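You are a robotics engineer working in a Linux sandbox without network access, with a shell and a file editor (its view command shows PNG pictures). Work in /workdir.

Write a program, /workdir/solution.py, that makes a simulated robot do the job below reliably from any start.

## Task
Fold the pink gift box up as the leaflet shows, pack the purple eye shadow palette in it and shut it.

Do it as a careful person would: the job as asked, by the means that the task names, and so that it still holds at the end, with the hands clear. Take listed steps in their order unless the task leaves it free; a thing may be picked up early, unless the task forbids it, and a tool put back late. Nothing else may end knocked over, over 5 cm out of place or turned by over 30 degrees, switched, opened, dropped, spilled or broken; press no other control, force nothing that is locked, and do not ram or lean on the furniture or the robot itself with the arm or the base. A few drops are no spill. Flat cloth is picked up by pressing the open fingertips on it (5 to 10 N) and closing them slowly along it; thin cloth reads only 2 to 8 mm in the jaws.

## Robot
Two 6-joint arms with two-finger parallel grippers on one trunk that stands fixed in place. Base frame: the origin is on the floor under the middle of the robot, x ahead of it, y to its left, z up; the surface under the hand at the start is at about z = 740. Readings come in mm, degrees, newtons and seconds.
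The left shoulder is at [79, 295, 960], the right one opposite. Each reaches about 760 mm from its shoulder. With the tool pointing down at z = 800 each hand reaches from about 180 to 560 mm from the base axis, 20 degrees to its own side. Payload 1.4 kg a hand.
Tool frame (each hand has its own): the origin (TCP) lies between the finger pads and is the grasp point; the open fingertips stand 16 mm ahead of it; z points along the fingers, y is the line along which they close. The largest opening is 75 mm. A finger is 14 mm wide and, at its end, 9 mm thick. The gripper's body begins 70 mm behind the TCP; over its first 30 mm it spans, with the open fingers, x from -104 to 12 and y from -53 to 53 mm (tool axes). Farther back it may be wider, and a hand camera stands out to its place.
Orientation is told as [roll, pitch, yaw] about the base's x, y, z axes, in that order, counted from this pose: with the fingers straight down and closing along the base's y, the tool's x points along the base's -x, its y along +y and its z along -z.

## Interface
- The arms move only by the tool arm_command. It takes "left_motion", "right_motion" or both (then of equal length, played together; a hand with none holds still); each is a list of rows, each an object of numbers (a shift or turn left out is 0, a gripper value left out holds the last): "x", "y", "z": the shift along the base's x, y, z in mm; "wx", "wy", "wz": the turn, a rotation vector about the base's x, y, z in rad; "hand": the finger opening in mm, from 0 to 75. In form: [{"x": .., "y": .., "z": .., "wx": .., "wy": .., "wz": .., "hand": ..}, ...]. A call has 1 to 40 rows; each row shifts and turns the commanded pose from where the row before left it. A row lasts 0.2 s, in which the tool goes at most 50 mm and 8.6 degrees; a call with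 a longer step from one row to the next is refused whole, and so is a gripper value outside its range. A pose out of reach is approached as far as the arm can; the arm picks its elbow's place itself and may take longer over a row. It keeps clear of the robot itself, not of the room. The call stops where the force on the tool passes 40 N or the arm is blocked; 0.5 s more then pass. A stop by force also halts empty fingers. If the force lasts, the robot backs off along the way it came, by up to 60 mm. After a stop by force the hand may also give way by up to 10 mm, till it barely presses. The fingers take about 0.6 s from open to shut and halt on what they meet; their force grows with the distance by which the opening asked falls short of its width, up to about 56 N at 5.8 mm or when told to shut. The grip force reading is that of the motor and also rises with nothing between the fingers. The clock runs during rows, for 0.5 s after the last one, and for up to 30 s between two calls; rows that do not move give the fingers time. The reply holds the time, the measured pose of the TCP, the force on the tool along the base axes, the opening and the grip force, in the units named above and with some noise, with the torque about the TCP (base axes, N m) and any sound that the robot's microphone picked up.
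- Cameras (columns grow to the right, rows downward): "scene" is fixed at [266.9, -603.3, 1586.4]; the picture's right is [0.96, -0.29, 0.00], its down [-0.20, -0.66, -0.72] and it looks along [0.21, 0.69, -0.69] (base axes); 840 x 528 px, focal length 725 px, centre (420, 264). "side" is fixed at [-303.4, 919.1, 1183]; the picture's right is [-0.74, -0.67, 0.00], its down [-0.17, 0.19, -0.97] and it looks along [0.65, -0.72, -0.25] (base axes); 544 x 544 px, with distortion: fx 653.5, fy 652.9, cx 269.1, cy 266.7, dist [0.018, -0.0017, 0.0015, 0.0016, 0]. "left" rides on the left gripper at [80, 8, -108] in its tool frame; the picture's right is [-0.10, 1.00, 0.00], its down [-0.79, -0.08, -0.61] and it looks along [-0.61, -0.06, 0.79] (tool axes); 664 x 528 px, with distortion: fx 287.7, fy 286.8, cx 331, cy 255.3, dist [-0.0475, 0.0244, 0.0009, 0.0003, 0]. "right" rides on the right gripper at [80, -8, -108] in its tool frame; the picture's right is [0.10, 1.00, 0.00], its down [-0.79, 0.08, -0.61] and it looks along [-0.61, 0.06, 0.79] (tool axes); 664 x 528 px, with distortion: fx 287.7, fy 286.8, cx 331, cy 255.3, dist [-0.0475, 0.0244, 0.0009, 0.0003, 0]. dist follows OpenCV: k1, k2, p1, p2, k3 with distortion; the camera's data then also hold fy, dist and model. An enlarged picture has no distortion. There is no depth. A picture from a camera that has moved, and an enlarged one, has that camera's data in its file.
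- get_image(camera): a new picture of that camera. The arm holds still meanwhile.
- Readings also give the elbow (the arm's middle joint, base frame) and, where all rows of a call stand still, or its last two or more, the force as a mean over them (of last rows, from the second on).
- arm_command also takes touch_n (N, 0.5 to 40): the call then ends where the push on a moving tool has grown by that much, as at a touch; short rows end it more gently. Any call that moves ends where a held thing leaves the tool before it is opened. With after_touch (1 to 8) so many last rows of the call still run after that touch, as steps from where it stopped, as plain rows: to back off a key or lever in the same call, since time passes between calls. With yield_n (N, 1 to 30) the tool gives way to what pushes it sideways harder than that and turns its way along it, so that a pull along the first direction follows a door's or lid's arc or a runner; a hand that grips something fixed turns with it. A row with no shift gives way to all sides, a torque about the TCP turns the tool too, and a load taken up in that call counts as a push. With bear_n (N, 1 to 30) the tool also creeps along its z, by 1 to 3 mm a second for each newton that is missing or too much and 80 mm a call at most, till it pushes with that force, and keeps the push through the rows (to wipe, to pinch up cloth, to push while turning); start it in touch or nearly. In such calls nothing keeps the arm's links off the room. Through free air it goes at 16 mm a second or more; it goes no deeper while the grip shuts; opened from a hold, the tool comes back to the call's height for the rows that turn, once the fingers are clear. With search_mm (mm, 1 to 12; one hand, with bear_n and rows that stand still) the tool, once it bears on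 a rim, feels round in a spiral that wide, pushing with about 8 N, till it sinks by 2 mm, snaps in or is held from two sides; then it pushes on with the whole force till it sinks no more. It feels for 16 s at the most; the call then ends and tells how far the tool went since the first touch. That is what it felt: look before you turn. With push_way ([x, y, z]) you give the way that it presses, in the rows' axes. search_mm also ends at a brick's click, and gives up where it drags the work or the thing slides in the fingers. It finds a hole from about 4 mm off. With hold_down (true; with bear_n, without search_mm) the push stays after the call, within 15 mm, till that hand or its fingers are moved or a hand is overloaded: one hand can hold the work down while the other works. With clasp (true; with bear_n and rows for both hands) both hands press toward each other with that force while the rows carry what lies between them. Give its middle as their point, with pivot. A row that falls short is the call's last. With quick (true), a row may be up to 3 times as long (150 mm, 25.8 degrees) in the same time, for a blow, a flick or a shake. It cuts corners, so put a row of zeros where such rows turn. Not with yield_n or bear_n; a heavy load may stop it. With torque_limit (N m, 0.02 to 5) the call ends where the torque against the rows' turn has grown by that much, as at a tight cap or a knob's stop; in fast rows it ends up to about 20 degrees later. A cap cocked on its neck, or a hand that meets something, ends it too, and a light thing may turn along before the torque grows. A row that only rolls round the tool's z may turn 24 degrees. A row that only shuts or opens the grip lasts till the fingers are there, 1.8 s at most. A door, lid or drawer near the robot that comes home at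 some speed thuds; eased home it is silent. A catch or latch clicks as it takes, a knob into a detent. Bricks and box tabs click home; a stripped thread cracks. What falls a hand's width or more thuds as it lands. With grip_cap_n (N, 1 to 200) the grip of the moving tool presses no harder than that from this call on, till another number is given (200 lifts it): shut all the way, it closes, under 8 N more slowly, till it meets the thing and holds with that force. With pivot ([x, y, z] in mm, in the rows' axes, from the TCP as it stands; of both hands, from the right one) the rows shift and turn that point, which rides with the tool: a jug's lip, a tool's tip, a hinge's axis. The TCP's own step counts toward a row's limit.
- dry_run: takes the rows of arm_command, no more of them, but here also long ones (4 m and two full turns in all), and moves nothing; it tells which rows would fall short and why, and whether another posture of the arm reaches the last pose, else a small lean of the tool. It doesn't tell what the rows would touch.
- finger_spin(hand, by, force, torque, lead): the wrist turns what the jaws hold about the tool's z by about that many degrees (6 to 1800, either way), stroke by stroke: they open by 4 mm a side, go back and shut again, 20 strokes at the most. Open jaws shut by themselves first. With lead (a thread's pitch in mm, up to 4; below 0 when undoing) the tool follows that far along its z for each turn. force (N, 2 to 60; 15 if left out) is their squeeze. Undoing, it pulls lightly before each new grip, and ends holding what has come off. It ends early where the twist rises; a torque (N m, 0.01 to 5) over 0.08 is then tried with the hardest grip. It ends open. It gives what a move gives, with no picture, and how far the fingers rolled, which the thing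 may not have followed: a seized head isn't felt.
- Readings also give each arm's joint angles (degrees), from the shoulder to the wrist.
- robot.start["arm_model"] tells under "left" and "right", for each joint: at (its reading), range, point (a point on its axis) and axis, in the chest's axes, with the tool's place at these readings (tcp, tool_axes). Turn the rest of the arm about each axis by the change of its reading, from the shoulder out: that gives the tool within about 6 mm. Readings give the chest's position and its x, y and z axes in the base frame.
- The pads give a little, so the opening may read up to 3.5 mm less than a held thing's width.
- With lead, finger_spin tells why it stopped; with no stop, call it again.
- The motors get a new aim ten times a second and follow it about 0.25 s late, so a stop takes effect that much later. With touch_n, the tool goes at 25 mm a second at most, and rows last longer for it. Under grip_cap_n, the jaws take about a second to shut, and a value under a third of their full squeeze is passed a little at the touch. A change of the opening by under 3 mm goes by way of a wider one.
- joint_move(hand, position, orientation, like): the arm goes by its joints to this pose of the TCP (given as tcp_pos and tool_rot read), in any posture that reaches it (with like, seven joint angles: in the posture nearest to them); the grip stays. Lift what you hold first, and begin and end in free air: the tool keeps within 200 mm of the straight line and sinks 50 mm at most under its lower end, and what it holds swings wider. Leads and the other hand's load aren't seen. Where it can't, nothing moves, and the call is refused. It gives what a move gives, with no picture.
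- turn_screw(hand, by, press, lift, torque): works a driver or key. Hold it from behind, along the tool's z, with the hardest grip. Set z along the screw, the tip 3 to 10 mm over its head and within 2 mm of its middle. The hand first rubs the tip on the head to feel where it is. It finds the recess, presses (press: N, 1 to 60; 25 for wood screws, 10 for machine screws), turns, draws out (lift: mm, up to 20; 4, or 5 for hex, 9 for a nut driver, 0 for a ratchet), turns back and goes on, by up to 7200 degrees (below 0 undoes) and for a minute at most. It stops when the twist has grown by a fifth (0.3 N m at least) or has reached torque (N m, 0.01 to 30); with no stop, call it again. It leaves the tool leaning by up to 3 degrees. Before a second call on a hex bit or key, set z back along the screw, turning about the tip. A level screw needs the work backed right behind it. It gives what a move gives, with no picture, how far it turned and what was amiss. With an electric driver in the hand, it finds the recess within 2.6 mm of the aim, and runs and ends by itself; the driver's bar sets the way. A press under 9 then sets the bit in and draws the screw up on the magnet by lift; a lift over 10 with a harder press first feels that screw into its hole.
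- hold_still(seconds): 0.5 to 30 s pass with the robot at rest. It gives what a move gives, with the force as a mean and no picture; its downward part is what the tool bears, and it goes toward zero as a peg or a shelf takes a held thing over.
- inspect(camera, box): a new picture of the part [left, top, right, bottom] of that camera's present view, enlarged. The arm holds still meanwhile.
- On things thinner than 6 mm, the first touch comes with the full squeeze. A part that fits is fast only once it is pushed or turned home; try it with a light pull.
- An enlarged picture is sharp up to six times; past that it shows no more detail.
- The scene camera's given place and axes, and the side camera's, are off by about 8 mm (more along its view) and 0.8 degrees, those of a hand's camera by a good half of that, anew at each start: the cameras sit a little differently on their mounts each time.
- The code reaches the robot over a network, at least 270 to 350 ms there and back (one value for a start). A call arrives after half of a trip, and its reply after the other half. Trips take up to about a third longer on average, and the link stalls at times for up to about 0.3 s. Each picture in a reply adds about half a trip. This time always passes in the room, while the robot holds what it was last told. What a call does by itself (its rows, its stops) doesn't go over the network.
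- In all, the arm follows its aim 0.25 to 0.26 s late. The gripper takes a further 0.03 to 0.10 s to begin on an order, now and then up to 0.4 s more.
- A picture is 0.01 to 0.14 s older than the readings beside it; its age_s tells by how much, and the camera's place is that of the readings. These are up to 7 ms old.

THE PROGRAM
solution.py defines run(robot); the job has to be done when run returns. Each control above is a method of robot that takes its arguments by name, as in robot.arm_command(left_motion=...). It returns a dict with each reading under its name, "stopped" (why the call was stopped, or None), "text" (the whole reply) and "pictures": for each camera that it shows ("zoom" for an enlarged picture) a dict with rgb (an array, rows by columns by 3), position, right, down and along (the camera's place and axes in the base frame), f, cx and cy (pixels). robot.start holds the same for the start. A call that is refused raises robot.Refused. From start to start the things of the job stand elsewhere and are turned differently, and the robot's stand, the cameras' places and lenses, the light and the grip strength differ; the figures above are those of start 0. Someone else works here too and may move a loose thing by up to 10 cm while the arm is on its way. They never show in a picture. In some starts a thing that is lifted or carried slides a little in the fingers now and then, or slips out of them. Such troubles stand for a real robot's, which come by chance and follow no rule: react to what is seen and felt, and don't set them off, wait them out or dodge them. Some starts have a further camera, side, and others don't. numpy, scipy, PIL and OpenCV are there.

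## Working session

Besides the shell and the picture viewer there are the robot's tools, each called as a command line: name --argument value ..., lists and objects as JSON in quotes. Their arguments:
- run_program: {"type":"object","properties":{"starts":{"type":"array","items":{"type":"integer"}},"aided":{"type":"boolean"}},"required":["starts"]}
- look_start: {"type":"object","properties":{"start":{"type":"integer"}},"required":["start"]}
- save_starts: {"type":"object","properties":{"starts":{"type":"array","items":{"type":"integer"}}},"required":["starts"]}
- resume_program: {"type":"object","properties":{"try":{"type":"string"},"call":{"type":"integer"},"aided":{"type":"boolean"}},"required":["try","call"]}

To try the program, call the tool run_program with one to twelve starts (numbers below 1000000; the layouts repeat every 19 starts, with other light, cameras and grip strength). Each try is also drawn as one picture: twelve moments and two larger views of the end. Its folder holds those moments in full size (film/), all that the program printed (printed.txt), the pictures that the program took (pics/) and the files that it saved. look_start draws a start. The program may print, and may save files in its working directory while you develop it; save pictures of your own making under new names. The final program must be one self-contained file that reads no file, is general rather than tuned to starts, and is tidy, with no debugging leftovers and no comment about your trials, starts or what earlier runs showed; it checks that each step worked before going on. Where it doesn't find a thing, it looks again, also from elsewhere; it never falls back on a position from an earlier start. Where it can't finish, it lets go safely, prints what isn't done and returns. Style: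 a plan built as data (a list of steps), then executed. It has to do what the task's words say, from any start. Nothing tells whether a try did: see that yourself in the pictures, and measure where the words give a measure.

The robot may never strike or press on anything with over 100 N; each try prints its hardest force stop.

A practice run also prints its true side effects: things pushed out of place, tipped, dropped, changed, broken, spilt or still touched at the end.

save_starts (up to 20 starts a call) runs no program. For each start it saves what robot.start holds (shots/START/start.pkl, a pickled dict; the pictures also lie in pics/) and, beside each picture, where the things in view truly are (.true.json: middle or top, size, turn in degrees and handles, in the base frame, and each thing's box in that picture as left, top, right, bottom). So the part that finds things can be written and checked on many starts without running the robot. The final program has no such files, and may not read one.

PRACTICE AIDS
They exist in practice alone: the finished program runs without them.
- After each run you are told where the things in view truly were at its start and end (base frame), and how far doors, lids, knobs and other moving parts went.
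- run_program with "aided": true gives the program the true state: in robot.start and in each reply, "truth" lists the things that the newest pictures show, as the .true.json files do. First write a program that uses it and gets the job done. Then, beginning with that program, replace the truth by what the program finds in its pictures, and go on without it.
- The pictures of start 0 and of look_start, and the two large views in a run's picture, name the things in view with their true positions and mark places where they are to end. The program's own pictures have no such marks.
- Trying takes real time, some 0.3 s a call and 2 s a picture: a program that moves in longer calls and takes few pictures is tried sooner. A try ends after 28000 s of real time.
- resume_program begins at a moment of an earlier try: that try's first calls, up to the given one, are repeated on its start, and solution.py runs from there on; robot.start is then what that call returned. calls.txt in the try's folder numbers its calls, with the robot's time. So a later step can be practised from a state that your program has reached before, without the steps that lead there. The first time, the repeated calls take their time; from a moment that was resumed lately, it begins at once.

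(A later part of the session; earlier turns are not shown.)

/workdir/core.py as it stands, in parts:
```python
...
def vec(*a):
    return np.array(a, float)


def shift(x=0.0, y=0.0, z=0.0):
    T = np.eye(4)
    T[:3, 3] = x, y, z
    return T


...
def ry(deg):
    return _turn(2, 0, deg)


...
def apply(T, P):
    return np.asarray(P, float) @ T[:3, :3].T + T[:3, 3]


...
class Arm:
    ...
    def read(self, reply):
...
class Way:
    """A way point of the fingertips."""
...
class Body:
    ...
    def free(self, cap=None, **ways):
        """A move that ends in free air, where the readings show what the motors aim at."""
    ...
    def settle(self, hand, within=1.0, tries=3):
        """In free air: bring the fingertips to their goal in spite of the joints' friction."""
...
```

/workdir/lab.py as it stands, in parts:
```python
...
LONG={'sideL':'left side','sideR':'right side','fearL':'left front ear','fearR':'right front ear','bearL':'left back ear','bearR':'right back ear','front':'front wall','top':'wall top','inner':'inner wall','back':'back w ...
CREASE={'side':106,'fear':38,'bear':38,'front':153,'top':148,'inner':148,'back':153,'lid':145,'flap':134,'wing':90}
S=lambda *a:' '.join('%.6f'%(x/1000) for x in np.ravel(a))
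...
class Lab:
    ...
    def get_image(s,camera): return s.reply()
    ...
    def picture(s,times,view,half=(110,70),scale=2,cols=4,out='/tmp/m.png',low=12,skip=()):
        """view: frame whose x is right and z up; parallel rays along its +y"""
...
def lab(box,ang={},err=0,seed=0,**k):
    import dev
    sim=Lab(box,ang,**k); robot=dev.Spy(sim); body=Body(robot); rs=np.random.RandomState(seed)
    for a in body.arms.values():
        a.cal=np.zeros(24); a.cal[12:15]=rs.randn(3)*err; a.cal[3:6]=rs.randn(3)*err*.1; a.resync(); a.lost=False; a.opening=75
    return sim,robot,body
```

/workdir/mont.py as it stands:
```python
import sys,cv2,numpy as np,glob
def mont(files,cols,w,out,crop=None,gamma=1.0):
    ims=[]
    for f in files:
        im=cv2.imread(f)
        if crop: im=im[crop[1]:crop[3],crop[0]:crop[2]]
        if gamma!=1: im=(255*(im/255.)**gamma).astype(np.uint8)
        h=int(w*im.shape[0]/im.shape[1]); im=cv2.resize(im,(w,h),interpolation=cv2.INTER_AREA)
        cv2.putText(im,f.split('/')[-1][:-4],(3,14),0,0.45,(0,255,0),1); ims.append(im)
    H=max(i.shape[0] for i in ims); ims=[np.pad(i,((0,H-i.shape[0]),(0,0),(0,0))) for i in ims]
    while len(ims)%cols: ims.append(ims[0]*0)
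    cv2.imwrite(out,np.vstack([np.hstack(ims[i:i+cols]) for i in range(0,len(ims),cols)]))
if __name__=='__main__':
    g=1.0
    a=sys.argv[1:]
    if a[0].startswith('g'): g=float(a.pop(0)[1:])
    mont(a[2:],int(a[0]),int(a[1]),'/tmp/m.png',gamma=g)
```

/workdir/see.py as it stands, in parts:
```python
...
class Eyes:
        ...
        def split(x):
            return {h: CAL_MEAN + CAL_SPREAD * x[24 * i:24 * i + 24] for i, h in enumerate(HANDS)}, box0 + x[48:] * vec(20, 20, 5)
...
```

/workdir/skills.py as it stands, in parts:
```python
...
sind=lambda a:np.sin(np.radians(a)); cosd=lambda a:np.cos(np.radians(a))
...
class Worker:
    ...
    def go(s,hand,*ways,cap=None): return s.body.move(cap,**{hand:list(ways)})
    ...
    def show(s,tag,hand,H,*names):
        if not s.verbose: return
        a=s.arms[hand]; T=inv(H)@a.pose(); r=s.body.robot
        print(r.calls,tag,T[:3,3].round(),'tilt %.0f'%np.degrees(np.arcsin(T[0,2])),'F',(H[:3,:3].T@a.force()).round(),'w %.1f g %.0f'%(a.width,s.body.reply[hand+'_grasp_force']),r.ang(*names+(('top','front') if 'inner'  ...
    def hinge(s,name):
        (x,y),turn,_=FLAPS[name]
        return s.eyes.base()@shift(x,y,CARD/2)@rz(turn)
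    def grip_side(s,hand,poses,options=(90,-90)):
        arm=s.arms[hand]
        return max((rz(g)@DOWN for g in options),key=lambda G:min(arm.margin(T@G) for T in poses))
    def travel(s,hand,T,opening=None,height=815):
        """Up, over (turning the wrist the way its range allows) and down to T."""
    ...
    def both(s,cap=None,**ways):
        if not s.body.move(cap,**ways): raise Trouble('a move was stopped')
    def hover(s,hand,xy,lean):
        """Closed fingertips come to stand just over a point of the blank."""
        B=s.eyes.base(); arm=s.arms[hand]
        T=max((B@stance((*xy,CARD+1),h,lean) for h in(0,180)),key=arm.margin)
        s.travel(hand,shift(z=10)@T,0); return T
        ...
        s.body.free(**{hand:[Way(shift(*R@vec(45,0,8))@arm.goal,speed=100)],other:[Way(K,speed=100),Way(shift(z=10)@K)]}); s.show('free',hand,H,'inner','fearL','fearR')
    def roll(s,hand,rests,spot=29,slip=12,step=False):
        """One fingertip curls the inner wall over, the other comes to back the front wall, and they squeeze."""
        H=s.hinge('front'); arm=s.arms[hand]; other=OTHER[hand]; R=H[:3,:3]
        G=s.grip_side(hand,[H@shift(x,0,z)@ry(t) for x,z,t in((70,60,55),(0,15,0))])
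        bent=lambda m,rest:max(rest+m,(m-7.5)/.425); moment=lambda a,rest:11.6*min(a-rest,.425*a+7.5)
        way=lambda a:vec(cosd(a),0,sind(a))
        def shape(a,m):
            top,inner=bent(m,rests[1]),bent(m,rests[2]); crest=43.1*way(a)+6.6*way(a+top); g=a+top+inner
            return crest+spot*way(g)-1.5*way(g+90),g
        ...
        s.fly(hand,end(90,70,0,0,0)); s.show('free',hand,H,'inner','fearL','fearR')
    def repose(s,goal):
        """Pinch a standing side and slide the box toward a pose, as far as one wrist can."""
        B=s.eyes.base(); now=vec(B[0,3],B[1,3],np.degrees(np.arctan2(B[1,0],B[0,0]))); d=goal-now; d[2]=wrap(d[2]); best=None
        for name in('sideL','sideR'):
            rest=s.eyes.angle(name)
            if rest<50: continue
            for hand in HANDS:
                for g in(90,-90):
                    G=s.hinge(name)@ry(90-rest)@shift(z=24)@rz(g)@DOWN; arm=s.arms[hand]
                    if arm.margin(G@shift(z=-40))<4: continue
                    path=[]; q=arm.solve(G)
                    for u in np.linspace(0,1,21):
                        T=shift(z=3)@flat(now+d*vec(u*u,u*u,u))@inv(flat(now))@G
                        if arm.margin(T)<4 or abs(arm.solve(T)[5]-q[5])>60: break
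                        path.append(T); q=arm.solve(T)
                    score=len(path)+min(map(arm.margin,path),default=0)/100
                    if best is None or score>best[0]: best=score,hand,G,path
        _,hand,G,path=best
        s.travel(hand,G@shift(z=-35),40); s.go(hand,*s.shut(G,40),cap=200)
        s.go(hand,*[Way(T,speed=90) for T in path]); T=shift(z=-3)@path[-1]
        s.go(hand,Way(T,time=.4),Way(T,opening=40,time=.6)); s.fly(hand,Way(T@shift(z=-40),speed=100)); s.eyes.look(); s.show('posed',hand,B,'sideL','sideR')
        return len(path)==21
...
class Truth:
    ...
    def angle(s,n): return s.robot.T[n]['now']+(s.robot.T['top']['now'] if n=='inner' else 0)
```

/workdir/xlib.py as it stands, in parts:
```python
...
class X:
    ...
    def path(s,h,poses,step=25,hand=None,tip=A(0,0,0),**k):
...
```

resume_program --try "026_start7" --call 150 --aided true

```text
start 7: the program ran to its end; ended at 521 s after 38 calls; force stops 0; side effects: gift box is still touched; gift box inner is still touched; picture: runs/029_start7/film.png
truly, at the start (base frame, mm): pink gift box middle [373.0, 186.0, 741.0], turned -96.0 degrees; purple eye shadow palette middle [352.0, -36.0, 749.0], turned 166.0 degrees; pink gift box inside top [374.0, 186.0, 743.0], turned -96.0 degrees; pink gift box right front ear middle [283.0, 97.0, 741.0], turned to -0.0 degrees (shut 90.0, open 0.0); pink gift box right side middle [363.0, 88.0, 741.0], turned to -0.0 degrees (shut 90.0, open 0.0); pink gift box left front ear middle [303.0, 292.0, 741.0], turned to -0.0 degrees (shut 90.0, open 0.0); pink gift box front wall middle [295.0, 194.0, 741.0], turned to -0.0 degrees (shut 90.0, open 0.0); pink gift box wall top middle [270.0, 197.0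, 741.0], turned to -0.0 degrees (shut 90.0, open 0.0); pink gift box left side middle [383.0, 284.0, 741.0], turned to -0.0 degrees (shut 90.0, open 0.0); pink gift box inner wall middle [246.0, 199.0, 741.0], turned to 0.0 degrees (shut 90.0, open 0.0); pink gift box right back ear middle [440.0, 81.0, 741.0], turned to 0.0 degrees (shut 90.0, open 0.0); pink gift box left back ear middle [460.0, 275.0, 741.0], turned to 0.0 degrees (shut 90.0, open 0.0); pink gift box back wall middle [451.0, 178.0, 741.0], turned to -0.0 degrees (shut 90.0, open 0.0); pink gift box right lid wing middle [517.0, 83.0, 741.0], turned to 0.0 degrees (shut 90.0, open 0.0); pink gift box left lid wing middle [535.0, 257.0, 741.0], turned to 0.0 degrees (shut 90.0, open 0.0); folded lilac t-shirt middle [369.0, -284.0, 769.0], turned -89.0 degrees
truly, at the end (base frame, mm): pink gift box middle [379.0, 103.0, 741.0], turned -13.0 degrees; purple eye shadow palette middle [504.0, -79.0, 749.0], turned 122.0 degrees; pink gift box inside top [379.0, 104.0, 743.0], turned -13.0 degrees; pink gift box wall top middle [367.0, 50.0, 788.0], turned to 20.6 degrees (shut 90.0, open 0.0); pink gift box inner wall middle [372.0, 72.0, 791.0], turned to 65.8 degrees (shut 90.0, open 0.0); pink gift box front wall middle [366.0, 48.0, 763.0], turned to 92.1 degrees (shut 90.0, open 0.0); pink gift box right front ear middle [424.0, 46.0, 768.0], turned to 109.5 degrees (shut 90.0, open 0.0); pink gift box left front ear middle [314.0, 73.0, 768.0], turned to 110.2 degrees (shut 90.0, open 0.0); pink gift box back wall middle [397.0, 179.0, 741.0], turned to 0.2 degrees (shut 90.0, open 0.0); pink gift box left back ear middle [336.0, 175.0, 768.0], turned to 73.7 degrees (shut 90.0, open 0.0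); pink gift box left side middle [300.0, 122.0, 762.0], turned to 76.1 degrees (shut 90.0, open 0.0); pink gift box right back ear middle [450.0, 147.0, 768.0], turned to 74.1 degrees (shut 90.0, open 0.0); pink gift box right side middle [459.0, 84.0, 762.0], turned to 76.2 degrees (shut 90.0, open 0.0); pink gift box lid middle [414.0, 250.0, 742.0], turned to -0.1 degrees (shut 90.0, open 0.0); pink gift box left lid wing middle [330.0, 272.0, 742.0], turned to 0.1 degrees (shut 90.0, open 0.0); pink gift box right lid wing middle [500.0, 232.0, 742.0], turned to 0.2 degrees (shut 90.0, open 0.0)
truly, parts that move: pink gift box right front ear turns from 90 (shut) to 0 (open) degrees: -0 at the start, -0 to 113.8 on the way, 109.5 at the end; pink gift box right side turns from 90 (shut) to 0 (open) degrees: -0 at the start, -0 to 76.2 on the way, 76.2 at the end; pink gift box left front ear turns from 90 (shut) to 0 (open) degrees: -0 at the start, -0 to 117.8 on the way, 110.2 at the end; pink gift box front wall turns from 90 (shut) to 0 (open) degrees: -0 at the start, -0.3 to 96 on the way, 92.1 at the end; pink gift box wall top turns from 90 (shut) to 0 (open) degrees: -0 at the start, -0.9 to 21 on the way, 20.6 at the end; pink gift box left side turns from 90 (shut) to 0 (open) degrees: -0 at the start, -0 to 84.5 on the way, 76.1 at the end; pink gift box inner wall turns from 90 (shut) to 0 (open) degrees: 0 at the start, 0 to 65.8 on the way, 65.8 at the end; pink gift box right back ear turns from 90 (shut) to 0 (open) degrees: 0 at the start, 0 to 74.2 on the way, 74.1 at the end
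rl [51.  1. 53.] tilt -50 F [-1.  0. -1.] w 23.7 g 0 inner=23.8 fearL=78.9 fearR=77.1 sideL=79.2 sideR=70.3 top=1.4 front=51.8 [379. 102. -13.]
   want [51.  0. 52.] [0. 0. 0.]
175 curl [31.  2. 58.] tilt -50 F [-2.  0. -1.] w 32.1 g 0 inner=24.5 fearL=83.5 fearR=80.2 sideL=78.0 sideR=69.2 top=1.7 front=68.0 [379. 102. -13.]
   want [36.  0. 55.] [-2.  0. -1.]
176 curl [17.  2. 57.] tilt -45 F [-2.  0. -3.] w 39.8 g 0 inner=30.0 fearL=86.4 fearR=84.6 sideL=78.0 sideR=68.5 top=4.1 front=78.3 [379. 102. -13.]
   want [24.  0. 54.] [-3.  0. -2.]
177 curl [11.  3. 54.] tilt -41 F [-1. -0. -4.] w 48.0 g 0 inner=36.1 fearL=87.9 fearR=86.9 sideL=78.0 sideR=68.5 top=6.4 front=83.8 [379. 102. -13.]
   want [17.  0. 51.] [-3.  0. -5.]
178 curl [ 2.  3. 51.] tilt -37 F [-2. -0. -6.] w 48.2 g 1 inner=41.6 fearL=89.4 fearR=93.9 sideL=78.0 sideR=68.7 top=8.4 front=89.2 [379. 102. -13.]
   want [ 8.  0. 50.] [-3.  0. -6.]
179 curl [-5.  3. 49.] tilt -31 F [-2. -0. -8.] w 48.2 g 1 inner=47.0 fearL=109.3 fearR=103.0 sideL=77.7 sideR=70.8 top=12.0 front=94.1 [379. 102. -13.]
   want [-0.  0. 49.] [-3. -0. -7.]
180 curl [-7.  3. 48.] tilt -26 F [ -3.  -0. -12.] w 48.2 g 1 inner=51.9 fearL=117.8 fearR=107.3 sideL=76.4 sideR=72.4 top=15.4 front=95.4 [379. 102. -13.]
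   want [-6.  0. 45.] [-3. -0. -9.]
181 curl [-7.  3. 48.] tilt -22 F [ -4.  -1. -16.] w 48.2 g 1 inner=53.1 fearL=116.2 fearR=109.3 sideL=74.9 sideR=73.1 top=17.5 front=95.8 [379. 102. -13.]
   want [-9.  0. 40.] [ -2.  -0. -10.]
182 curl [-11.   3.  49.] tilt -18 F [ -2.  -1. -19.] w 43.4 g 0 inner=56.5 fearL=114.0 fearR=110.9 sideL=73.7 sideR=74.0 top=18.4 front=95.9 [379. 102. -13.]
   want [-12.   0.  35.] [ -0.  -0. -10.]
183 curl [-14.   3.  50.] tilt -15 F [ -2.  -1. -21.] w 38.7 g 0 inner=58.0 fearL=114.1 fearR=112.2 sideL=74.1 sideR=74.7 top=19.3 front=96.0 [379. 102. -13.]
   want [-14.   0.  31.] [ -0.   0. -11.]
184 curl [-16.   3.  51.] tilt -12 F [ -1.  -1. -23.] w 32.6 g 1 inner=58.9 fearL=114.9 fearR=113.2 sideL=74.9 sideR=75.3 top=20.4 front=95.9 [379. 103. -13.]
   want [-15.   0.  26.] [  0.   0. -12.]
185 curl [-17.   3.  51.] tilt -9 F [  0.  -1. -24.] w 29.9 g 0 inner=60.4 fearL=115.4 fearR=113.8 sideL=75.5 sideR=75.9 top=21.0 front=95.7 [379. 103. -13.]
   want [-14.   0.  22.] [  1.   0. -13.]
186 curl [-17.   3.  54.] tilt -5 F [  1.  -1. -27.] w 25.6 g 0 inner=65.6 fearL=110.2 fearR=109.5 sideL=76.0 sideR=76.1 top=20.6 front=92.1 [379. 103. -13.]
   want [-13.   0.  19.] [  1.   0. -13.]
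```

```bash
cd /workdir && ls runs/029_start7/pics/*.png && python3 mont.py g0.6 2 664 $(ls runs/029_start7/pics/*.png | tail -2); head -12 runs/029_start7/printed.txt
```

```text
runs/029_start7/pics/194_scene.png
runs/029_start7/pics/200_scene.png
runs/029_start7/pics/210_scene.png
runs/029_start7/pics/211_right.png
runs/029_start7/pics/232_right.png
runs/029_start7/pics/233_left.png
inner=16.0? top=-0.9? [379. 105. -30.]
156 posed [-78. -25.  66.] tilt 7 F [-1.  0.  1.] w 39.5 g 0 sideL=82.4 sideR=73.3 [379. 102. -13.]
162 up [-43.   5. 106.] tilt -54 F [-9.  0. -6.] w 54.3 g 1 inner=32.6 fearL=91.0 fearR=93.4 top=5.8 front=90.7 [379. 102. -13.]
165 free [71.  4. 79.] tilt -50 F [ 1. -0.  1.] w 53.9 g 0 inner=23.8 fearL=78.9 fearR=77.1 top=1.4 front=51.8 [379. 102. -13.]
174 curl [51.  1. 53.] tilt -50 F [-1.  0. -1.] w 23.7 g 0 inner=23.8 fearL=78.9 fearR=77.1 sideL=79.2 sideR=70.3 top=1.4 front=51.8 [379. 102. -13.]
   want [51.  0. 52.] [0. 0. 0.]
175 curl [31.  2. 58.] tilt -50 F [-2.  0. -1.] w 32.1 g 0 inner=24.5 fearL=83.5 fearR=80.2 sideL=78.0 sideR=69.2 top=1.7 front=68.0 [379. 102. -13.]
   want [36.  0. 55.] [-2.  0. -1.]
176 curl [17.  2. 57.] tilt -45 F [-2.  0. -3.] w 39.8 g 0 inner=30.0 fearL=86.4 fearR=84.6 sideL=78.0 sideR=68.5 top=4.1 front=78.3 [379. 102. -13.]
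   want [24.  0. 54.] [-3.  0. -2.]
177 curl [11.  3. 54.] tilt -41 F [-1. -0. -4.] w 48.0 g 0 inner=36.1 fearL=87.9 fearR=86.9 sideL=78.0 sideR=68.5 top=6.4 front=83.8 [379. 102. -13.]
   want [17.  0. 51.] [-3.  0. -5.]
```

View /tmp/m.png

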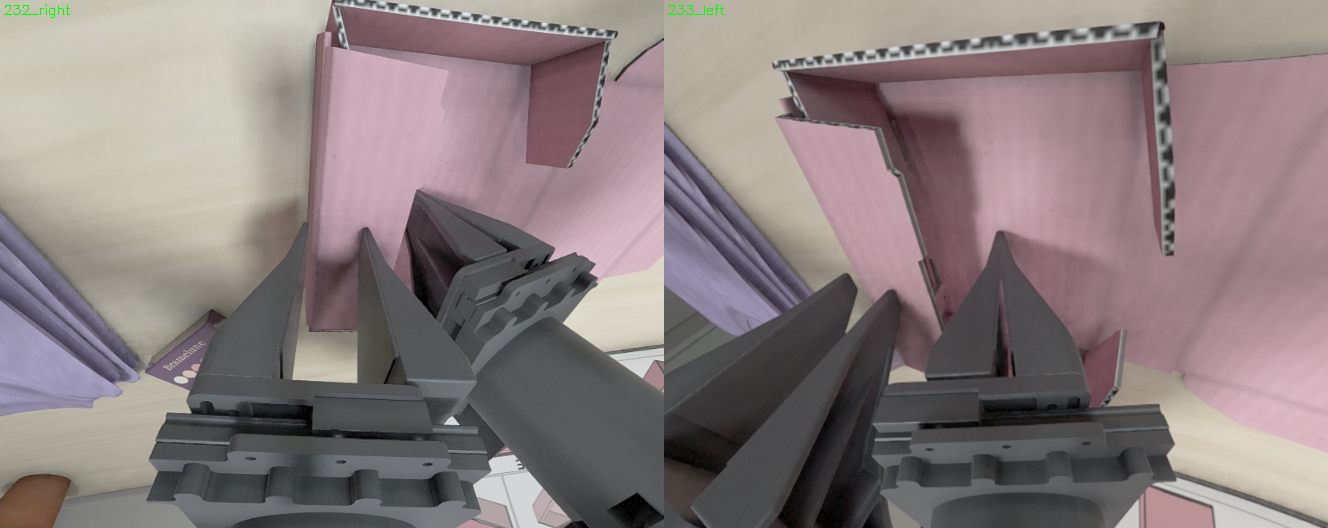

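```bash
cd /workdir
sed -i "s/'top':148/'top':355/" lab.py && sed -i 's/damping="%f" armature="2e-5"\/>'"'"'%(n,\*ax,3e-5\*CREASE/damping="%f" armature="2e-5"\/>'"'"'%(n,*ax,3e-5*CREASE/' lab.py
cat > /tmp/t4.py <<'E'
import sys; sys.path.insert(0,'/workdir')
from lab import *; from dev import *; from skills import *
ST={'sideR':70,'sideL':79,'fearL':76,'fearR':76,'bearL':76,'bearR':76,'top':1.5,'inner':23.8,'front':52}
sim,robot,body=lab((379,102,-13),ST,err=0); w=Worker(body,Truth(robot)); H=w.hinge('front')
w.roll('right',[max(0,robot.T[n]['now']) for n in('front','top','inner')],step=True)
E
python3 /tmp/t4.py | grep -v want
```

```text
7 curl [52. -1. 51.] tilt -50 F [-1.  0. -1.] w 24.0 g 0 inner=23.8 fearL=78.4 fearR=76.0 sideL=78.3 sideR=70.0 top=1.5 front=51.6 [379. 102. -13.]
8 curl [36. -1. 56.] tilt -50 F [-2.  0. -2.] w 32.0 g 0 inner=29.5 fearL=81.5 fearR=77.9 sideL=77.0 sideR=69.4 top=4.3 front=62.7 [379. 102. -13.]
9 curl [23. -1. 55.] tilt -45 F [-3.  0. -4.] w 40.0 g 0 inner=35.5 fearL=84.3 fearR=81.8 sideL=76.6 sideR=68.6 top=7.0 front=71.8 [379. 102. -13.]
10 curl [16. -0. 53.] tilt -40 F [-4. -0. -6.] w 48.0 g 0 inner=40.1 fearL=86.2 fearR=84.6 sideL=76.7 sideR=68.3 top=9.2 front=78.2 [379. 102. -13.]
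11 curl [10. -1. 51.] tilt -36 F [-4. -0. -8.] w 48.0 g 0 inner=44.0 fearL=87.6 fearR=86.6 sideL=76.8 sideR=68.7 top=10.9 front=82.9 [379. 102. -13.]
12 curl [ 3. -0. 50.] tilt -31 F [ -4.  -0. -10.] w 48.0 g 0 inner=47.8 fearL=89.1 fearR=95.6 sideL=77.1 sideR=70.0 top=12.6 front=88.2 [379. 102. -13.]
13 curl [ 0. -0. 50.] tilt -26 F [ -5.  -0. -13.] w 48.0 g 0 inner=49.8 fearL=92.9 fearR=100.4 sideL=77.4 sideR=71.2 top=13.6 front=91.1 [379. 102. -13.]
14 curl [-1. -0. 49.] tilt -21 F [ -6.  -0. -17.] w 48.0 g 0 inner=53.3 fearL=93.4 fearR=101.7 sideL=77.5 sideR=72.4 top=15.5 front=91.3 [379. 102. -13.]
15 curl [-3. -0. 50.] tilt -17 F [ -4.  -0. -19.] w 43.0 g 0 inner=56.8 fearL=93.5 fearR=101.9 sideL=77.7 sideR=73.7 top=16.5 front=91.2 [379. 102. -13.]
16 curl [-6. -0. 50.] tilt -14 F [ -3.  -0. -21.] w 38.0 g 0 inner=61.2 fearL=93.7 fearR=102.4 sideL=78.0 sideR=75.3 top=18.1 front=91.2 [379. 103. -13.]
17 curl [-10.  -0.  49.] tilt -10 F [ -2.  -0. -22.] w 33.0 g 0 inner=65.7 fearL=93.8 fearR=102.6 sideL=78.4 sideR=77.0 top=19.6 front=91.2 [379. 103. -13.]
18 curl [-12.   0.  48.] tilt -7 F [ -1.  -0. -23.] w 29.0 g 0 inner=70.2 fearL=93.2 fearR=101.4 sideL=78.9 sideR=78.8 top=21.4 front=90.6 [379. 103. -13.]
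19 curl [-11.   0.  46.] tilt -3 F [  0.  -0. -23.] w 26.2 g 2 inner=78.3 fearL=89.0 fearR=89.0 sideL=80.0 sideR=79.9 top=24.5 front=87.4 [379. 103. -13.]
```

```bash
cd /workdir && python3 - <<'E'
s=open('skills.py').read()
i=s.index("    def roll("); j=s.index("    def repose(")
new='''    def roll(s,hand,rests,spot=31,slip=12,step=False,wall=82):
        """One fingertip curls the inner wall over, the other comes to back the front wall, and they squeeze."""
        H=s.hinge('front'); arm=s.arms[hand]; other=OTHER[hand]; R=H[:3,:3]; N='inner','fearL','fearR','sideL','sideR'
        G=s.grip_side(hand,[H@shift(x,0,z)@ry(t) for x,z,t in((70,60,55),(0,15,0))])
        bent=lambda m,rest:max(rest+m,(m-7.5)/.425); moment=lambda a,rest:11.6*min(a-rest,.425*a+7.5)
        way=lambda a:vec(cosd(a),0,sind(a)); split=lambda m:(bent(m*1.15/2.4,rests[1]),bent(m,rests[2]))
        def shape(a,m):
            top,inner=split(m); crest=43.1*way(a)+6.6*way(a+top); g=a+top+inner
            return crest+spot*way(g)-1.5*way(g+90),g
        W=[]; start=sum(rests[1:])
        for curl in(start,*np.linspace(start+10,150,12)):
            m=next(m for m in np.arange(0,90,.25) if sum(split(m))>=curl)
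            f=np.zeros(3); a=rests[0]; aim=np.interp(curl,(45,80),(slip,-slip))
            for _ in range(8):
                p,g=shape(a,m); f=way(g+90+aim)*11.6*m/(spot+2)/cosd(aim)
                a+=.6*(min(wall,bent((p[0]*f[2]-p[2]*f[0])/11.6,rests[0]))-a)
            if curl>start:
                a=wall if curl>100 else a; p,g=shape(a,m); n=way(g+90)*11.6*m/(spot+2); d=way(g)
                along=(moment(a,rests[0])-(p[0]*n[2]-p[2]*n[0]))/(p[0]*d[2]-p[2]*d[0])
                f=n+d*np.clip(along,*np.linalg.norm(n)*vec(-.5,.5))
            turn=0
            if curl>105: f=-way(a)*min(20,-f@way(a)); turn=moment(a,rests[0])-(p[0]*f[2]-p[2]*f[0])
            t=min(50,90-a+np.interp(curl,(60,110,150),(25,15,8)))
            w=round(np.interp(curl-start,(0,30),(24,48)) if curl<90 else min(48,(p@way(a+90)+1.5+np.interp(curl,(95,125),(9,0)))/cosd(t-90+a)))
            lead=np.interp(g-(90-t),(80,100),(8,0))
            T=H@shift(*p)@ry(t)@shift(lead+w/2)@G
            if s.verbose>1: print(np.round([curl,a,t,w,f[0],f[2],turn]))
            W.append(Way(T,R@f,opening=w,at=apply(H,p),moment=-H[:3,1]*turn,time=.6))
        K=s.hover(other,(0,85),(0,25)); P=vec(0,0,-14)
        s.travel(hand,shift(*R@vec(25,0,0))@W[0].T,24); s.body.settle(hand,1.5)
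        s.both(cap=200,**{other:[Way(K,speed=40),Way(K,P)],hand:[Way(shift(*R@vec(6,0,0))@W[0].T)]})
        for part in([[w] for w in W] if step else [W]):
            s.both(**{hand:part}); s.show('curl',hand,H,*N)
        end=lambda a,h,w,p,M,**k:Way(H@ry(90-a)@shift(-3.3-w/4,0,h)@G,-R@way(a)*p,moment=-H[:3,1]*M,**k)
        s.go(hand,end(86,20,0,12,400,opening=0,time=1)); s.show('shut',hand,H,*N)
        s.go(hand,end(90,18,0,16,500,time=1)); s.show('press',hand,H,*N)
        if step: s.body.robot.get_image(camera=hand); s.body.robot.get_image(camera=other)
        s.go(hand,end(90,20,0,6,400,time=.6),end(90,24,0,0,0,opening=22,time=1)); s.show('open',hand,H,*N)
        s.body.free(**{hand:[end(90,70,0,0,0)],other:[Way(K,speed=100),Way(shift(z=10)@K)]}); s.show('free',hand,H,*N)
'''
open('skills.py','w').write(s[:i]+new+s[j:])
E
cat > /tmp/t4.py <<'E'
import sys; sys.path.insert(0,'/workdir')
from lab import *; from dev import *; from skills import *
ST={'sideR':70,'sideL':79,'fearL':76,'fearR':76,'bearL':76,'bearR':76,'top':1.5,'inner':23.8,'front':52}
if len(sys.argv)>1: ST.update(sideR=88,sideL=88)
sim,robot,body=lab((379,102,-13),ST,err=0); w=Worker(body,Truth(robot)); H=w.hinge('front'); w.verbose=2
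w.roll('right',[max(0,robot.T[n]['now']) for n in('front','top','inner')],step=True)
t=[f[0] for f in sim.frames if any('rB' in k or 'rA' in k for k in f[3])]
sim.picture(list(np.linspace(t[0],t[-1],12)),H,half=(80,55),scale=2,low=8,skip=('motor','cam','wrist','fore','side','left'))
E
python3 /tmp/t4.py | sed 's/fear//g;s/side/s/g'; python3 /tmp/t4.py 1 | grep -v '^\['| sed 's/fear//g;s/side/s/g'
```

```text
[25. 52. 50. 24. -0.  0.  0.]
[35. 65. 50. 32. -2. -1.  0.]
[46. 76. 39. 40. -4. -3.  0.]
[56. 82. 33. 48. -3. -7.  0.]
[ 67.  82.  32.  48.  -2. -10.   0.]
[ 77.  82.  30.  48.  -1. -12.   0.]
[ 87.  82.  28.  48.  -0. -13.   0.]
[ 98.  82.  25.  45.   0. -14.   0.]
[ 108.   82.   23.   41.   -2.  -14. -122.]
[ 119.   82.   21.   36.   -2.  -16. -139.]
[ 129.   82.   20.   31.   -2.  -17. -149.]
[ 140.   82.   18.   27.   -3.  -18. -109.]
[150.  82.  16.  23.  -2. -17. -18.]
5 curl [53. -1. 53.] tilt -50 F [-1.  0. -1.] w 24.0 g 0 inner=23.8 L=78.4 R=76.0 sL=78.3 sR=70.0 top=1.5 front=51.6 [379. 102. -13.]
6 curl [30. -1. 59.] tilt -50 F [-3.  0. -2.] w 32.0 g 0 inner=31.1 L=82.2 R=79.0 sL=76.7 sR=69.0 top=5.0 front=65.2 [379. 102. -13.]
7 curl [17. -1. 58.] tilt -39 F [-3. -0. -4.] w 40.0 g 0 inner=38.3 L=85.6 R=83.8 sL=76.6 sR=68.3 top=8.4 front=76.5 [379. 102. -13.]
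8 curl [10. -1. 54.] tilt -33 F [-3. -0. -8.] w 48.0 g 0 inner=44.7 L=87.3 R=86.2 sL=76.8 sR=68.3 top=11.2 front=82.1 [379. 102. -13.]
9 curl [ 7. -1. 50.] tilt -31 F [ -3.  -0. -12.] w 48.1 g 1 inner=51.0 L=87.6 R=89.2 sL=76.9 sR=69.5 top=13.6 front=83.0 [379. 102. -13.]
10 curl [ 4. -1. 50.] tilt -29 F [ -3.  -0. -15.] w 48.2 g 2 inner=51.0 L=88.6 R=94.4 sL=77.0 sR=70.1 top=14.0 front=86.5 [379. 102. -13.]
11 curl [ 2. -1. 49.] tilt -27 F [ -3.  -0. -18.] w 48.2 g 2 inner=52.5 L=89.1 R=97.1 sL=77.2 sR=70.9 top=14.7 front=88.1 [379. 102. -13.]
12 curl [-0. -0. 48.] tilt -25 F [ -3.  -0. -20.] w 45.2 g 2 inner=55.6 L=90.7 R=99.2 sL=77.5 sR=72.3 top=15.7 front=89.2 [379. 102. -13.]
13 curl [-5. -0. 47.] tilt -24 F [ -5.  -0. -21.] w 41.1 g 1 inner=58.2 L=93.9 R=103.3 sL=77.9 sR=74.2 top=17.9 front=91.3 [379. 102. -13.]
14 curl [-8. -0. 46.] tilt -22 F [ -5.  -0. -22.] w 36.1 g 1 inner=62.5 L=94.2 R=104.2 sL=78.2 sR=76.0 top=19.8 front=91.4 [379. 102. -13.]
15 curl [-12.  -0.  45.] tilt -21 F [ -5.  -0. -24.] w 31.1 g 1 inner=67.6 L=94.5 R=104.5 sL=78.7 sR=78.2 top=21.8 front=91.4 [379. 103. -13.]
16 curl [-13.   0.  44.] tilt -20 F [ -5.   0. -25.] w 27.8 g 8 inner=71.3 L=94.0 R=103.0 sL=79.1 sR=79.3 top=21.2 front=91.3 [379. 103. -13.]
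17 curl [-12.   0.  43.] tilt -18 F [ -5.   0. -25.] w 24.6 g 15 inner=78.9 L=93.3 R=93.3 sL=79.9 sR=79.8 top=20.5 front=91.0 [379. 103. -13.]
18 shut [-7.  0. 42.] tilt -6 F [ -1.  -0. -20.] w 16.1 g 55 inner=106.6 L=89.4 R=89.4 sL=82.8 sR=82.7 top=18.3 front=89.1 [379. 103. -13.]
19 press [-6.  0. 42.] tilt -1 F [  0.  -0. -24.] w 13.2 g 55 inner=113.5 L=89.5 R=89.4 sL=84.3 sR=84.2 top=20.2 front=89.3 [379. 103. -13.]
22 open [ 5.  0. 53.] tilt 1 F [-3. -0. -9.] w 21.8 g 0 inner=77.5 L=87.4 R=86.9 sL=80.1 sR=77.1 top=15.1 front=80.3 [379. 103. -13.]
23 free [ 2. -2. 71.] tilt 1 F [-1.  0.  1.] w 22.0 g 0 inner=60.0 L=79.5 R=76.0 sL=78.3 sR=68.9 top=6.7 front=54.7 [385. 130. -14.]
5 curl [53. -1. 53.] tilt -50 F [-1.  0. -1.] w 24.0 g 0 inner=23.8 L=83.8 R=83.8 sL=85.5 sR=85.5 top=1.5 front=51.1 [379. 102. -13.]
6 curl [31. -1. 59.] tilt -50 F [-3.  0. -2.] w 32.0 g 0 inner=30.8 L=85.8 R=85.8 sL=84.8 sR=84.8 top=4.9 front=64.8 [379. 102. -13.]
7 curl [17. -1. 58.] tilt -39 F [-3. -0. -4.] w 40.0 g 0 inner=37.6 L=87.6 R=87.6 sL=84.9 sR=84.9 top=8.1 front=76.4 [379. 102. -13.]
8 curl [10. -1. 54.] tilt -33 F [-3. -0. -8.] w 48.0 g 0 inner=44.1 L=88.6 R=88.6 sL=85.4 sR=85.4 top=10.9 front=82.9 [379. 102. -13.]
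9 curl [ 5. -1. 50.] tilt -31 F [ -2.  -0. -12.] w 48.2 g 1 inner=49.9 L=88.9 R=88.9 sL=85.6 sR=85.6 top=13.3 front=84.7 [379. 102. -13.]
10 curl [ 1. -1. 50.] tilt -29 F [ -2.  -0. -14.] w 48.2 g 2 inner=48.6 L=89.5 R=89.5 sL=85.9 sR=85.9 top=13.3 front=89.4 [379. 102. -13.]
11 curl [ 0. -1. 48.] tilt -27 F [ -2.  -0. -17.] w 48.2 g 2 inner=52.8 L=89.6 R=89.6 sL=86.1 sR=86.1 top=15.3 front=89.9 [379. 102. -13.]
12 curl [-2. -0. 46.] tilt -25 F [ -2.  -0. -18.] w 45.2 g 2 inner=57.8 L=90.2 R=90.2 sL=86.5 sR=86.5 top=18.5 front=90.4 [379. 102. -13.]
13 curl [-6. -0. 43.] tilt -24 F [ -4.  -0. -19.] w 41.1 g 1 inner=63.5 L=90.5 R=90.5 sL=86.9 sR=86.9 top=22.8 front=90.6 [379. 102. -13.]
14 curl [-10.  -0.  41.] tilt -22 F [ -4.  -0. -20.] w 36.1 g 1 inner=69.8 L=90.5 R=90.5 sL=87.1 sR=87.1 top=26.1 front=90.6 [379. 102. -13.]
15 curl [-13.  -0.  38.] tilt -21 F [ -3.   0. -21.] w 31.2 g 2 inner=76.0 L=90.4 R=90.4 sL=87.3 sR=87.3 top=29.2 front=90.6 [379. 102. -13.]
16 curl [-12.   0.  37.] tilt -19 F [ -4.   0. -22.] w 28.3 g 13 inner=84.4 L=89.6 R=89.6 sL=87.6 sR=87.6 top=27.7 front=90.1 [379. 102. -13.]
17 curl [-9.  0. 35.] tilt -17 F [ -4.   0. -22.] w 24.8 g 18 inner=95.9 L=89.2 R=89.2 sL=87.5 sR=87.5 top=28.2 front=86.4 [379. 102. -13.]
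18 shut [-5.  0. 31.] tilt -5 F [ -0.  -0. -16.] w 11.3 g 56 inner=130.2 L=89.9 R=89.9 sL=89.6 sR=89.6 top=33.8 front=90.8 [379. 102. -13.]
19 press [-5.  0. 30.] tilt -0 F [  1.  -0. -20.] w 10.4 g 56 inner=128.6 L=90.0 R=90.0 sL=90.2 sR=90.2 top=40.4 front=90.8 [379. 102. -13.]
22 open [-7.  0. 38.] tilt -1 F [-0.  0. -4.] w 23.3 g 12 inner=100.5 L=89.2 R=89.2 sL=89.4 sR=89.4 top=28.0 front=84.7 [379. 102. -13.]
23 free [-13.   0.  74.] tilt -2 F [ 1.  0. -0.] w 23.2 g 12 inner=92.7 L=88.1 R=88.1 sL=88.5 sR=88.5 top=24.6 front=72.5 [380. 105. -13.]
```

View /tmp/m.png

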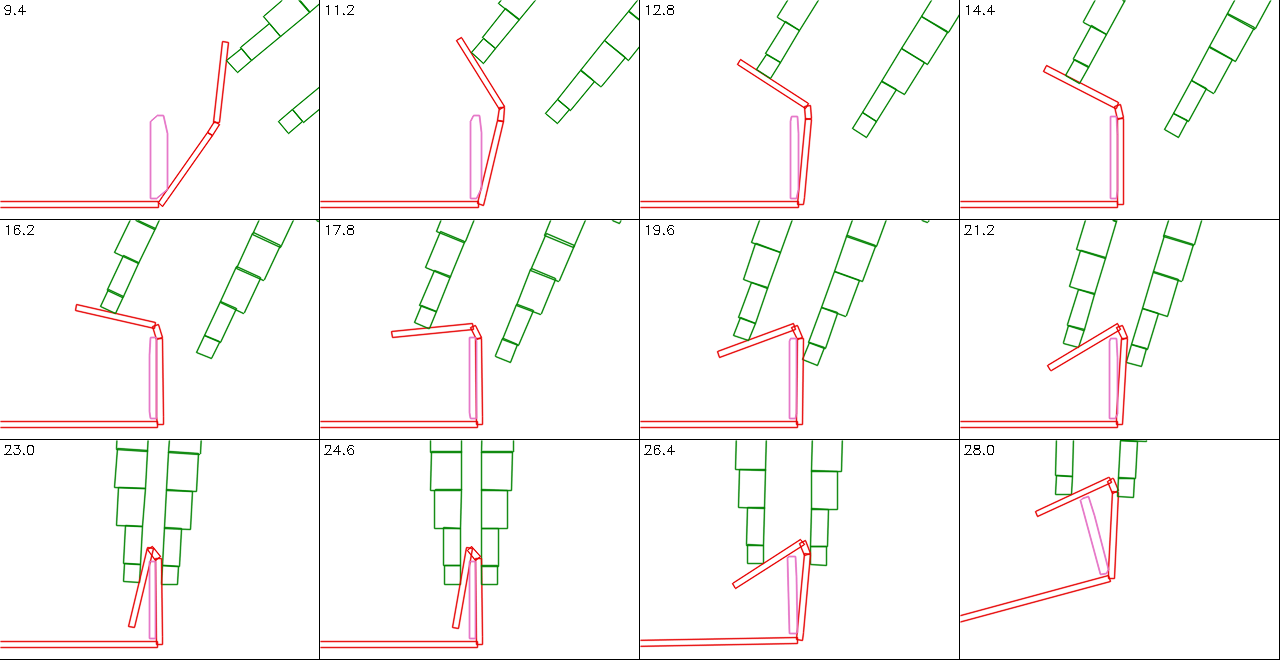

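```bash
cd /workdir && python3 - <<'E'
s=open('skills.py').read()
s=s.replace("def roll(s,hand,rests,spot=31,slip=12,step=False,wall=82):","def roll(s,hand,rests,reach=39,slip=12,step=False,wall=82):")
s=s.replace("""            m=next(m for m in np.arange(0,90,.25) if sum(split(m))>=curl)
""","""            m=next(m for m in np.arange(0,90,.25) if sum(split(m))>=curl); lead=np.interp(curl,(52,68),(8,0)); spot=reach-8+lead
""")
s=s.replace("""            lead=np.interp(g-(90-t),(80,100),(8,0))
""","")
s=s.replace("(spot+2)","(spot-1)")
s=s.replace("end(90,24,0,0,0,opening=22,time=1))","end(90,24,0,0,0,opening=22 if s.latched() else 60,time=1))")
s=s.replace("    def repose(","    def latched(s): return s.eyes.angle('inner')>170\n    def repose(")
open('skills.py','w').write(s)
E
python3 /tmp/t4.py | sed 's/fear//g;s/side/s/g' | grep -v '^\['; python3 /tmp/t4.py 1 | grep -v '^\['| sed 's/fear//g;s/side/s/g'
```

```text
4 curl [55. -1. 61.] tilt -50 F [-1.  0. -1.] w 24.0 g 0 inner=23.8 L=78.4 R=76.0 sL=78.3 sR=70.0 top=1.5 front=51.6 [379. 102. -13.]
5 curl [29. -1. 68.] tilt -50 F [-2.  0. -2.] w 32.0 g 0 inner=31.6 L=82.0 R=78.6 sL=76.8 sR=69.1 top=5.1 front=64.4 [379. 102. -13.]
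6 curl [13. -1. 64.] tilt -39 F [-3. -0. -4.] w 40.0 g 0 inner=39.3 L=85.4 R=83.4 sL=76.6 sR=68.3 top=8.7 front=75.5 [379. 102. -13.]
7 curl [ 4. -1. 58.] tilt -33 F [-3. -0. -8.] w 48.1 g 1 inner=47.0 L=87.0 R=85.8 sL=76.7 sR=68.3 top=11.9 front=81.0 [379. 102. -13.]
8 curl [ 2. -1. 54.] tilt -31 F [ -2.  -0. -13.] w 48.2 g 2 inner=53.8 L=86.8 R=86.7 sL=76.9 sR=69.5 top=14.6 front=80.3 [379. 102. -13.]
9 curl [-0. -0. 50.] tilt -29 F [ -1.  -0. -16.] w 48.3 g 3 inner=59.3 L=87.2 R=90.4 sL=76.9 sR=70.8 top=15.6 front=81.7 [379. 102. -13.]
10 curl [-3. -0. 48.] tilt -27 F [ -1.  -0. -17.] w 48.3 g 3 inner=62.4 L=87.8 R=94.4 sL=77.0 sR=72.1 top=16.8 front=83.7 [379. 102. -13.]
   NOTE 11 ['right lag 98']
11 curl [-5. -0. 46.] tilt -26 F [ -0.  -0. -19.] w 45.3 g 3 inner=66.2 L=88.2 R=97.4 sL=77.2 sR=74.1 top=18.3 front=85.0 [379. 102. -13.]
12 curl [-13.  -0.  43.] tilt -25 F [ -2.   0. -18.] w 41.2 g 2 inner=67.3 L=93.6 R=106.1 sL=78.4 sR=76.9 top=19.4 front=91.1 [379. 102. -13.]
13 curl [-16.   0.  42.] tilt -23 F [ -3.   0. -20.] w 36.4 g 4 inner=71.4 L=93.7 R=105.7 sL=78.8 sR=78.7 top=20.3 front=91.2 [379. 102. -13.]
14 curl [-13.   0.  39.] tilt -21 F [ -4.   0. -22.] w 32.1 g 11 inner=82.3 L=89.1 R=89.2 sL=80.4 sR=79.9 top=21.4 front=87.9 [379. 102. -13.]
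15 curl [-11.   0.  38.] tilt -19 F [ -5.   0. -25.] w 28.5 g 14 inner=87.9 L=89.2 R=89.2 sL=81.1 sR=81.0 top=23.2 front=88.0 [379. 102. -13.]
16 curl [-10.   0.  37.] tilt -17 F [ -4.   0. -25.] w 25.0 g 19 inner=94.2 L=89.2 R=89.2 sL=82.2 sR=82.1 top=24.6 front=88.2 [379. 102. -13.]
17 shut [-7.  0. 34.] tilt -5 F [ -0.  -0. -17.] w 16.9 g 55 inner=115.1 L=89.4 R=89.4 sL=85.0 sR=85.0 top=26.8 front=89.3 [379. 102. -13.]
18 press [-6.  0. 33.] tilt -1 F [  1.  -0. -22.] w 13.1 g 56 inner=123.2 L=89.5 R=89.5 sL=87.0 sR=86.9 top=32.4 front=90.0 [379. 102. -13.]
21 open [ 9.  0. 49.] tilt 2 F [-3. -0. -8.] w 59.8 g 0 inner=80.4 L=88.6 R=88.6 sL=80.6 sR=79.9 top=21.3 front=85.7 [379. 103. -13.]
22 free [-2. -1. 71.] tilt 0 F [-0.  0.  1.] w 60.0 g 0 inner=64.9 L=78.4 R=76.0 sL=78.3 sR=70.0 top=13.1 front=51.7 [379. 103. -13.]
4 curl [55. -1. 61.] tilt -50 F [-1.  0. -1.] w 24.0 g 0 inner=23.8 L=83.8 R=83.8 sL=85.5 sR=85.5 top=1.5 front=51.1 [379. 102. -13.]
5 curl [30. -1. 67.] tilt -50 F [-2.  0. -2.] w 32.0 g 0 inner=31.3 L=85.6 R=85.6 sL=84.8 sR=84.8 top=5.0 front=64.0 [379. 102. -13.]
6 curl [13. -1. 64.] tilt -40 F [-3. -0. -4.] w 40.0 g 0 inner=38.8 L=87.4 R=87.4 sL=84.9 sR=84.9 top=8.4 front=75.4 [379. 102. -13.]
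7 curl [ 4. -1. 58.] tilt -33 F [-2. -0. -7.] w 48.1 g 1 inner=46.3 L=88.4 R=88.4 sL=85.3 sR=85.3 top=11.7 front=81.8 [379. 102. -13.]
8 curl [ 1. -1. 54.] tilt -32 F [ -2.  -0. -13.] w 48.2 g 2 inner=52.4 L=88.5 R=88.5 sL=85.4 sR=85.4 top=14.2 front=81.9 [379. 102. -13.]
9 curl [-2. -1. 49.] tilt -29 F [ -1.  -0. -15.] w 48.3 g 3 inner=61.0 L=88.5 R=88.5 sL=85.6 sR=85.6 top=16.9 front=82.2 [379. 102. -13.]
10 curl [-3. -1. 44.] tilt -27 F [  0.  -0. -16.] w 48.3 g 3 inner=67.9 L=88.6 R=88.6 sL=85.7 sR=85.7 top=20.0 front=82.6 [379. 102. -13.]
11 curl [-5. -1. 40.] tilt -25 F [  1.  -0. -16.] w 45.4 g 3 inner=75.3 L=88.6 R=88.6 sL=85.8 sR=85.8 top=23.3 front=82.7 [379. 102. -13.]
12 curl [-14.  -0.  38.] tilt -25 F [ -1.   0. -16.] w 41.2 g 2 inner=74.7 L=89.7 R=89.7 sL=86.8 sR=86.8 top=23.7 front=90.0 [379. 102. -13.]
13 curl [-15.  -0.  37.] tilt -23 F [ -2.   0. -18.] w 36.5 g 5 inner=77.2 L=89.6 R=89.6 sL=87.0 sR=87.0 top=24.6 front=89.9 [379. 102. -13.]
14 curl [-12.  -0.  35.] tilt -20 F [ -3.   0. -21.] w 32.2 g 11 inner=89.1 L=89.1 R=89.1 sL=87.0 sR=87.0 top=25.5 front=85.6 [379. 102. -13.]
15 curl [-8. -0. 32.] tilt -18 F [ -4.  -0. -23.] w 28.4 g 13 inner=98.0 L=88.8 R=88.8 sL=87.8 sR=87.8 top=28.3 front=81.8 [379. 102. -13.]
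16 curl [-7. -0. 31.] tilt -16 F [ -4.   0. -23.] w 25.0 g 19 inner=104.3 L=89.1 R=89.1 sL=89.1 sR=89.1 top=28.7 front=83.2 [379. 102. -13.]
17 shut [-5. -0. 27.] tilt -4 F [  0.  -0. -15.] w 10.6 g 55 inner=128.7 L=90.0 R=90.0 sL=90.1 sR=90.1 top=41.3 front=90.9 [379. 102. -13.]
18 press [-4. -0. 26.] tilt 0 F [  1.  -0. -19.] w 9.5 g 56 inner=126.8 L=90.0 R=90.0 sL=90.6 sR=90.6 top=47.7 front=90.9 [379. 102. -13.]
21 open [-9. -0. 34.] tilt -2 F [ 0.  0. -2.] w 23.5 g 14 inner=105.9 L=89.3 R=89.3 sL=89.7 sR=89.7 top=33.9 front=85.5 [379. 102. -13.]
22 free [-12.  -0.  72.] tilt -2 F [1. 0. 1.] w 23.9 g 18 inner=98.7 L=89.0 R=89.0 sL=89.6 sR=89.6 top=30.9 front=80.5 [378.  97. -13.]
```

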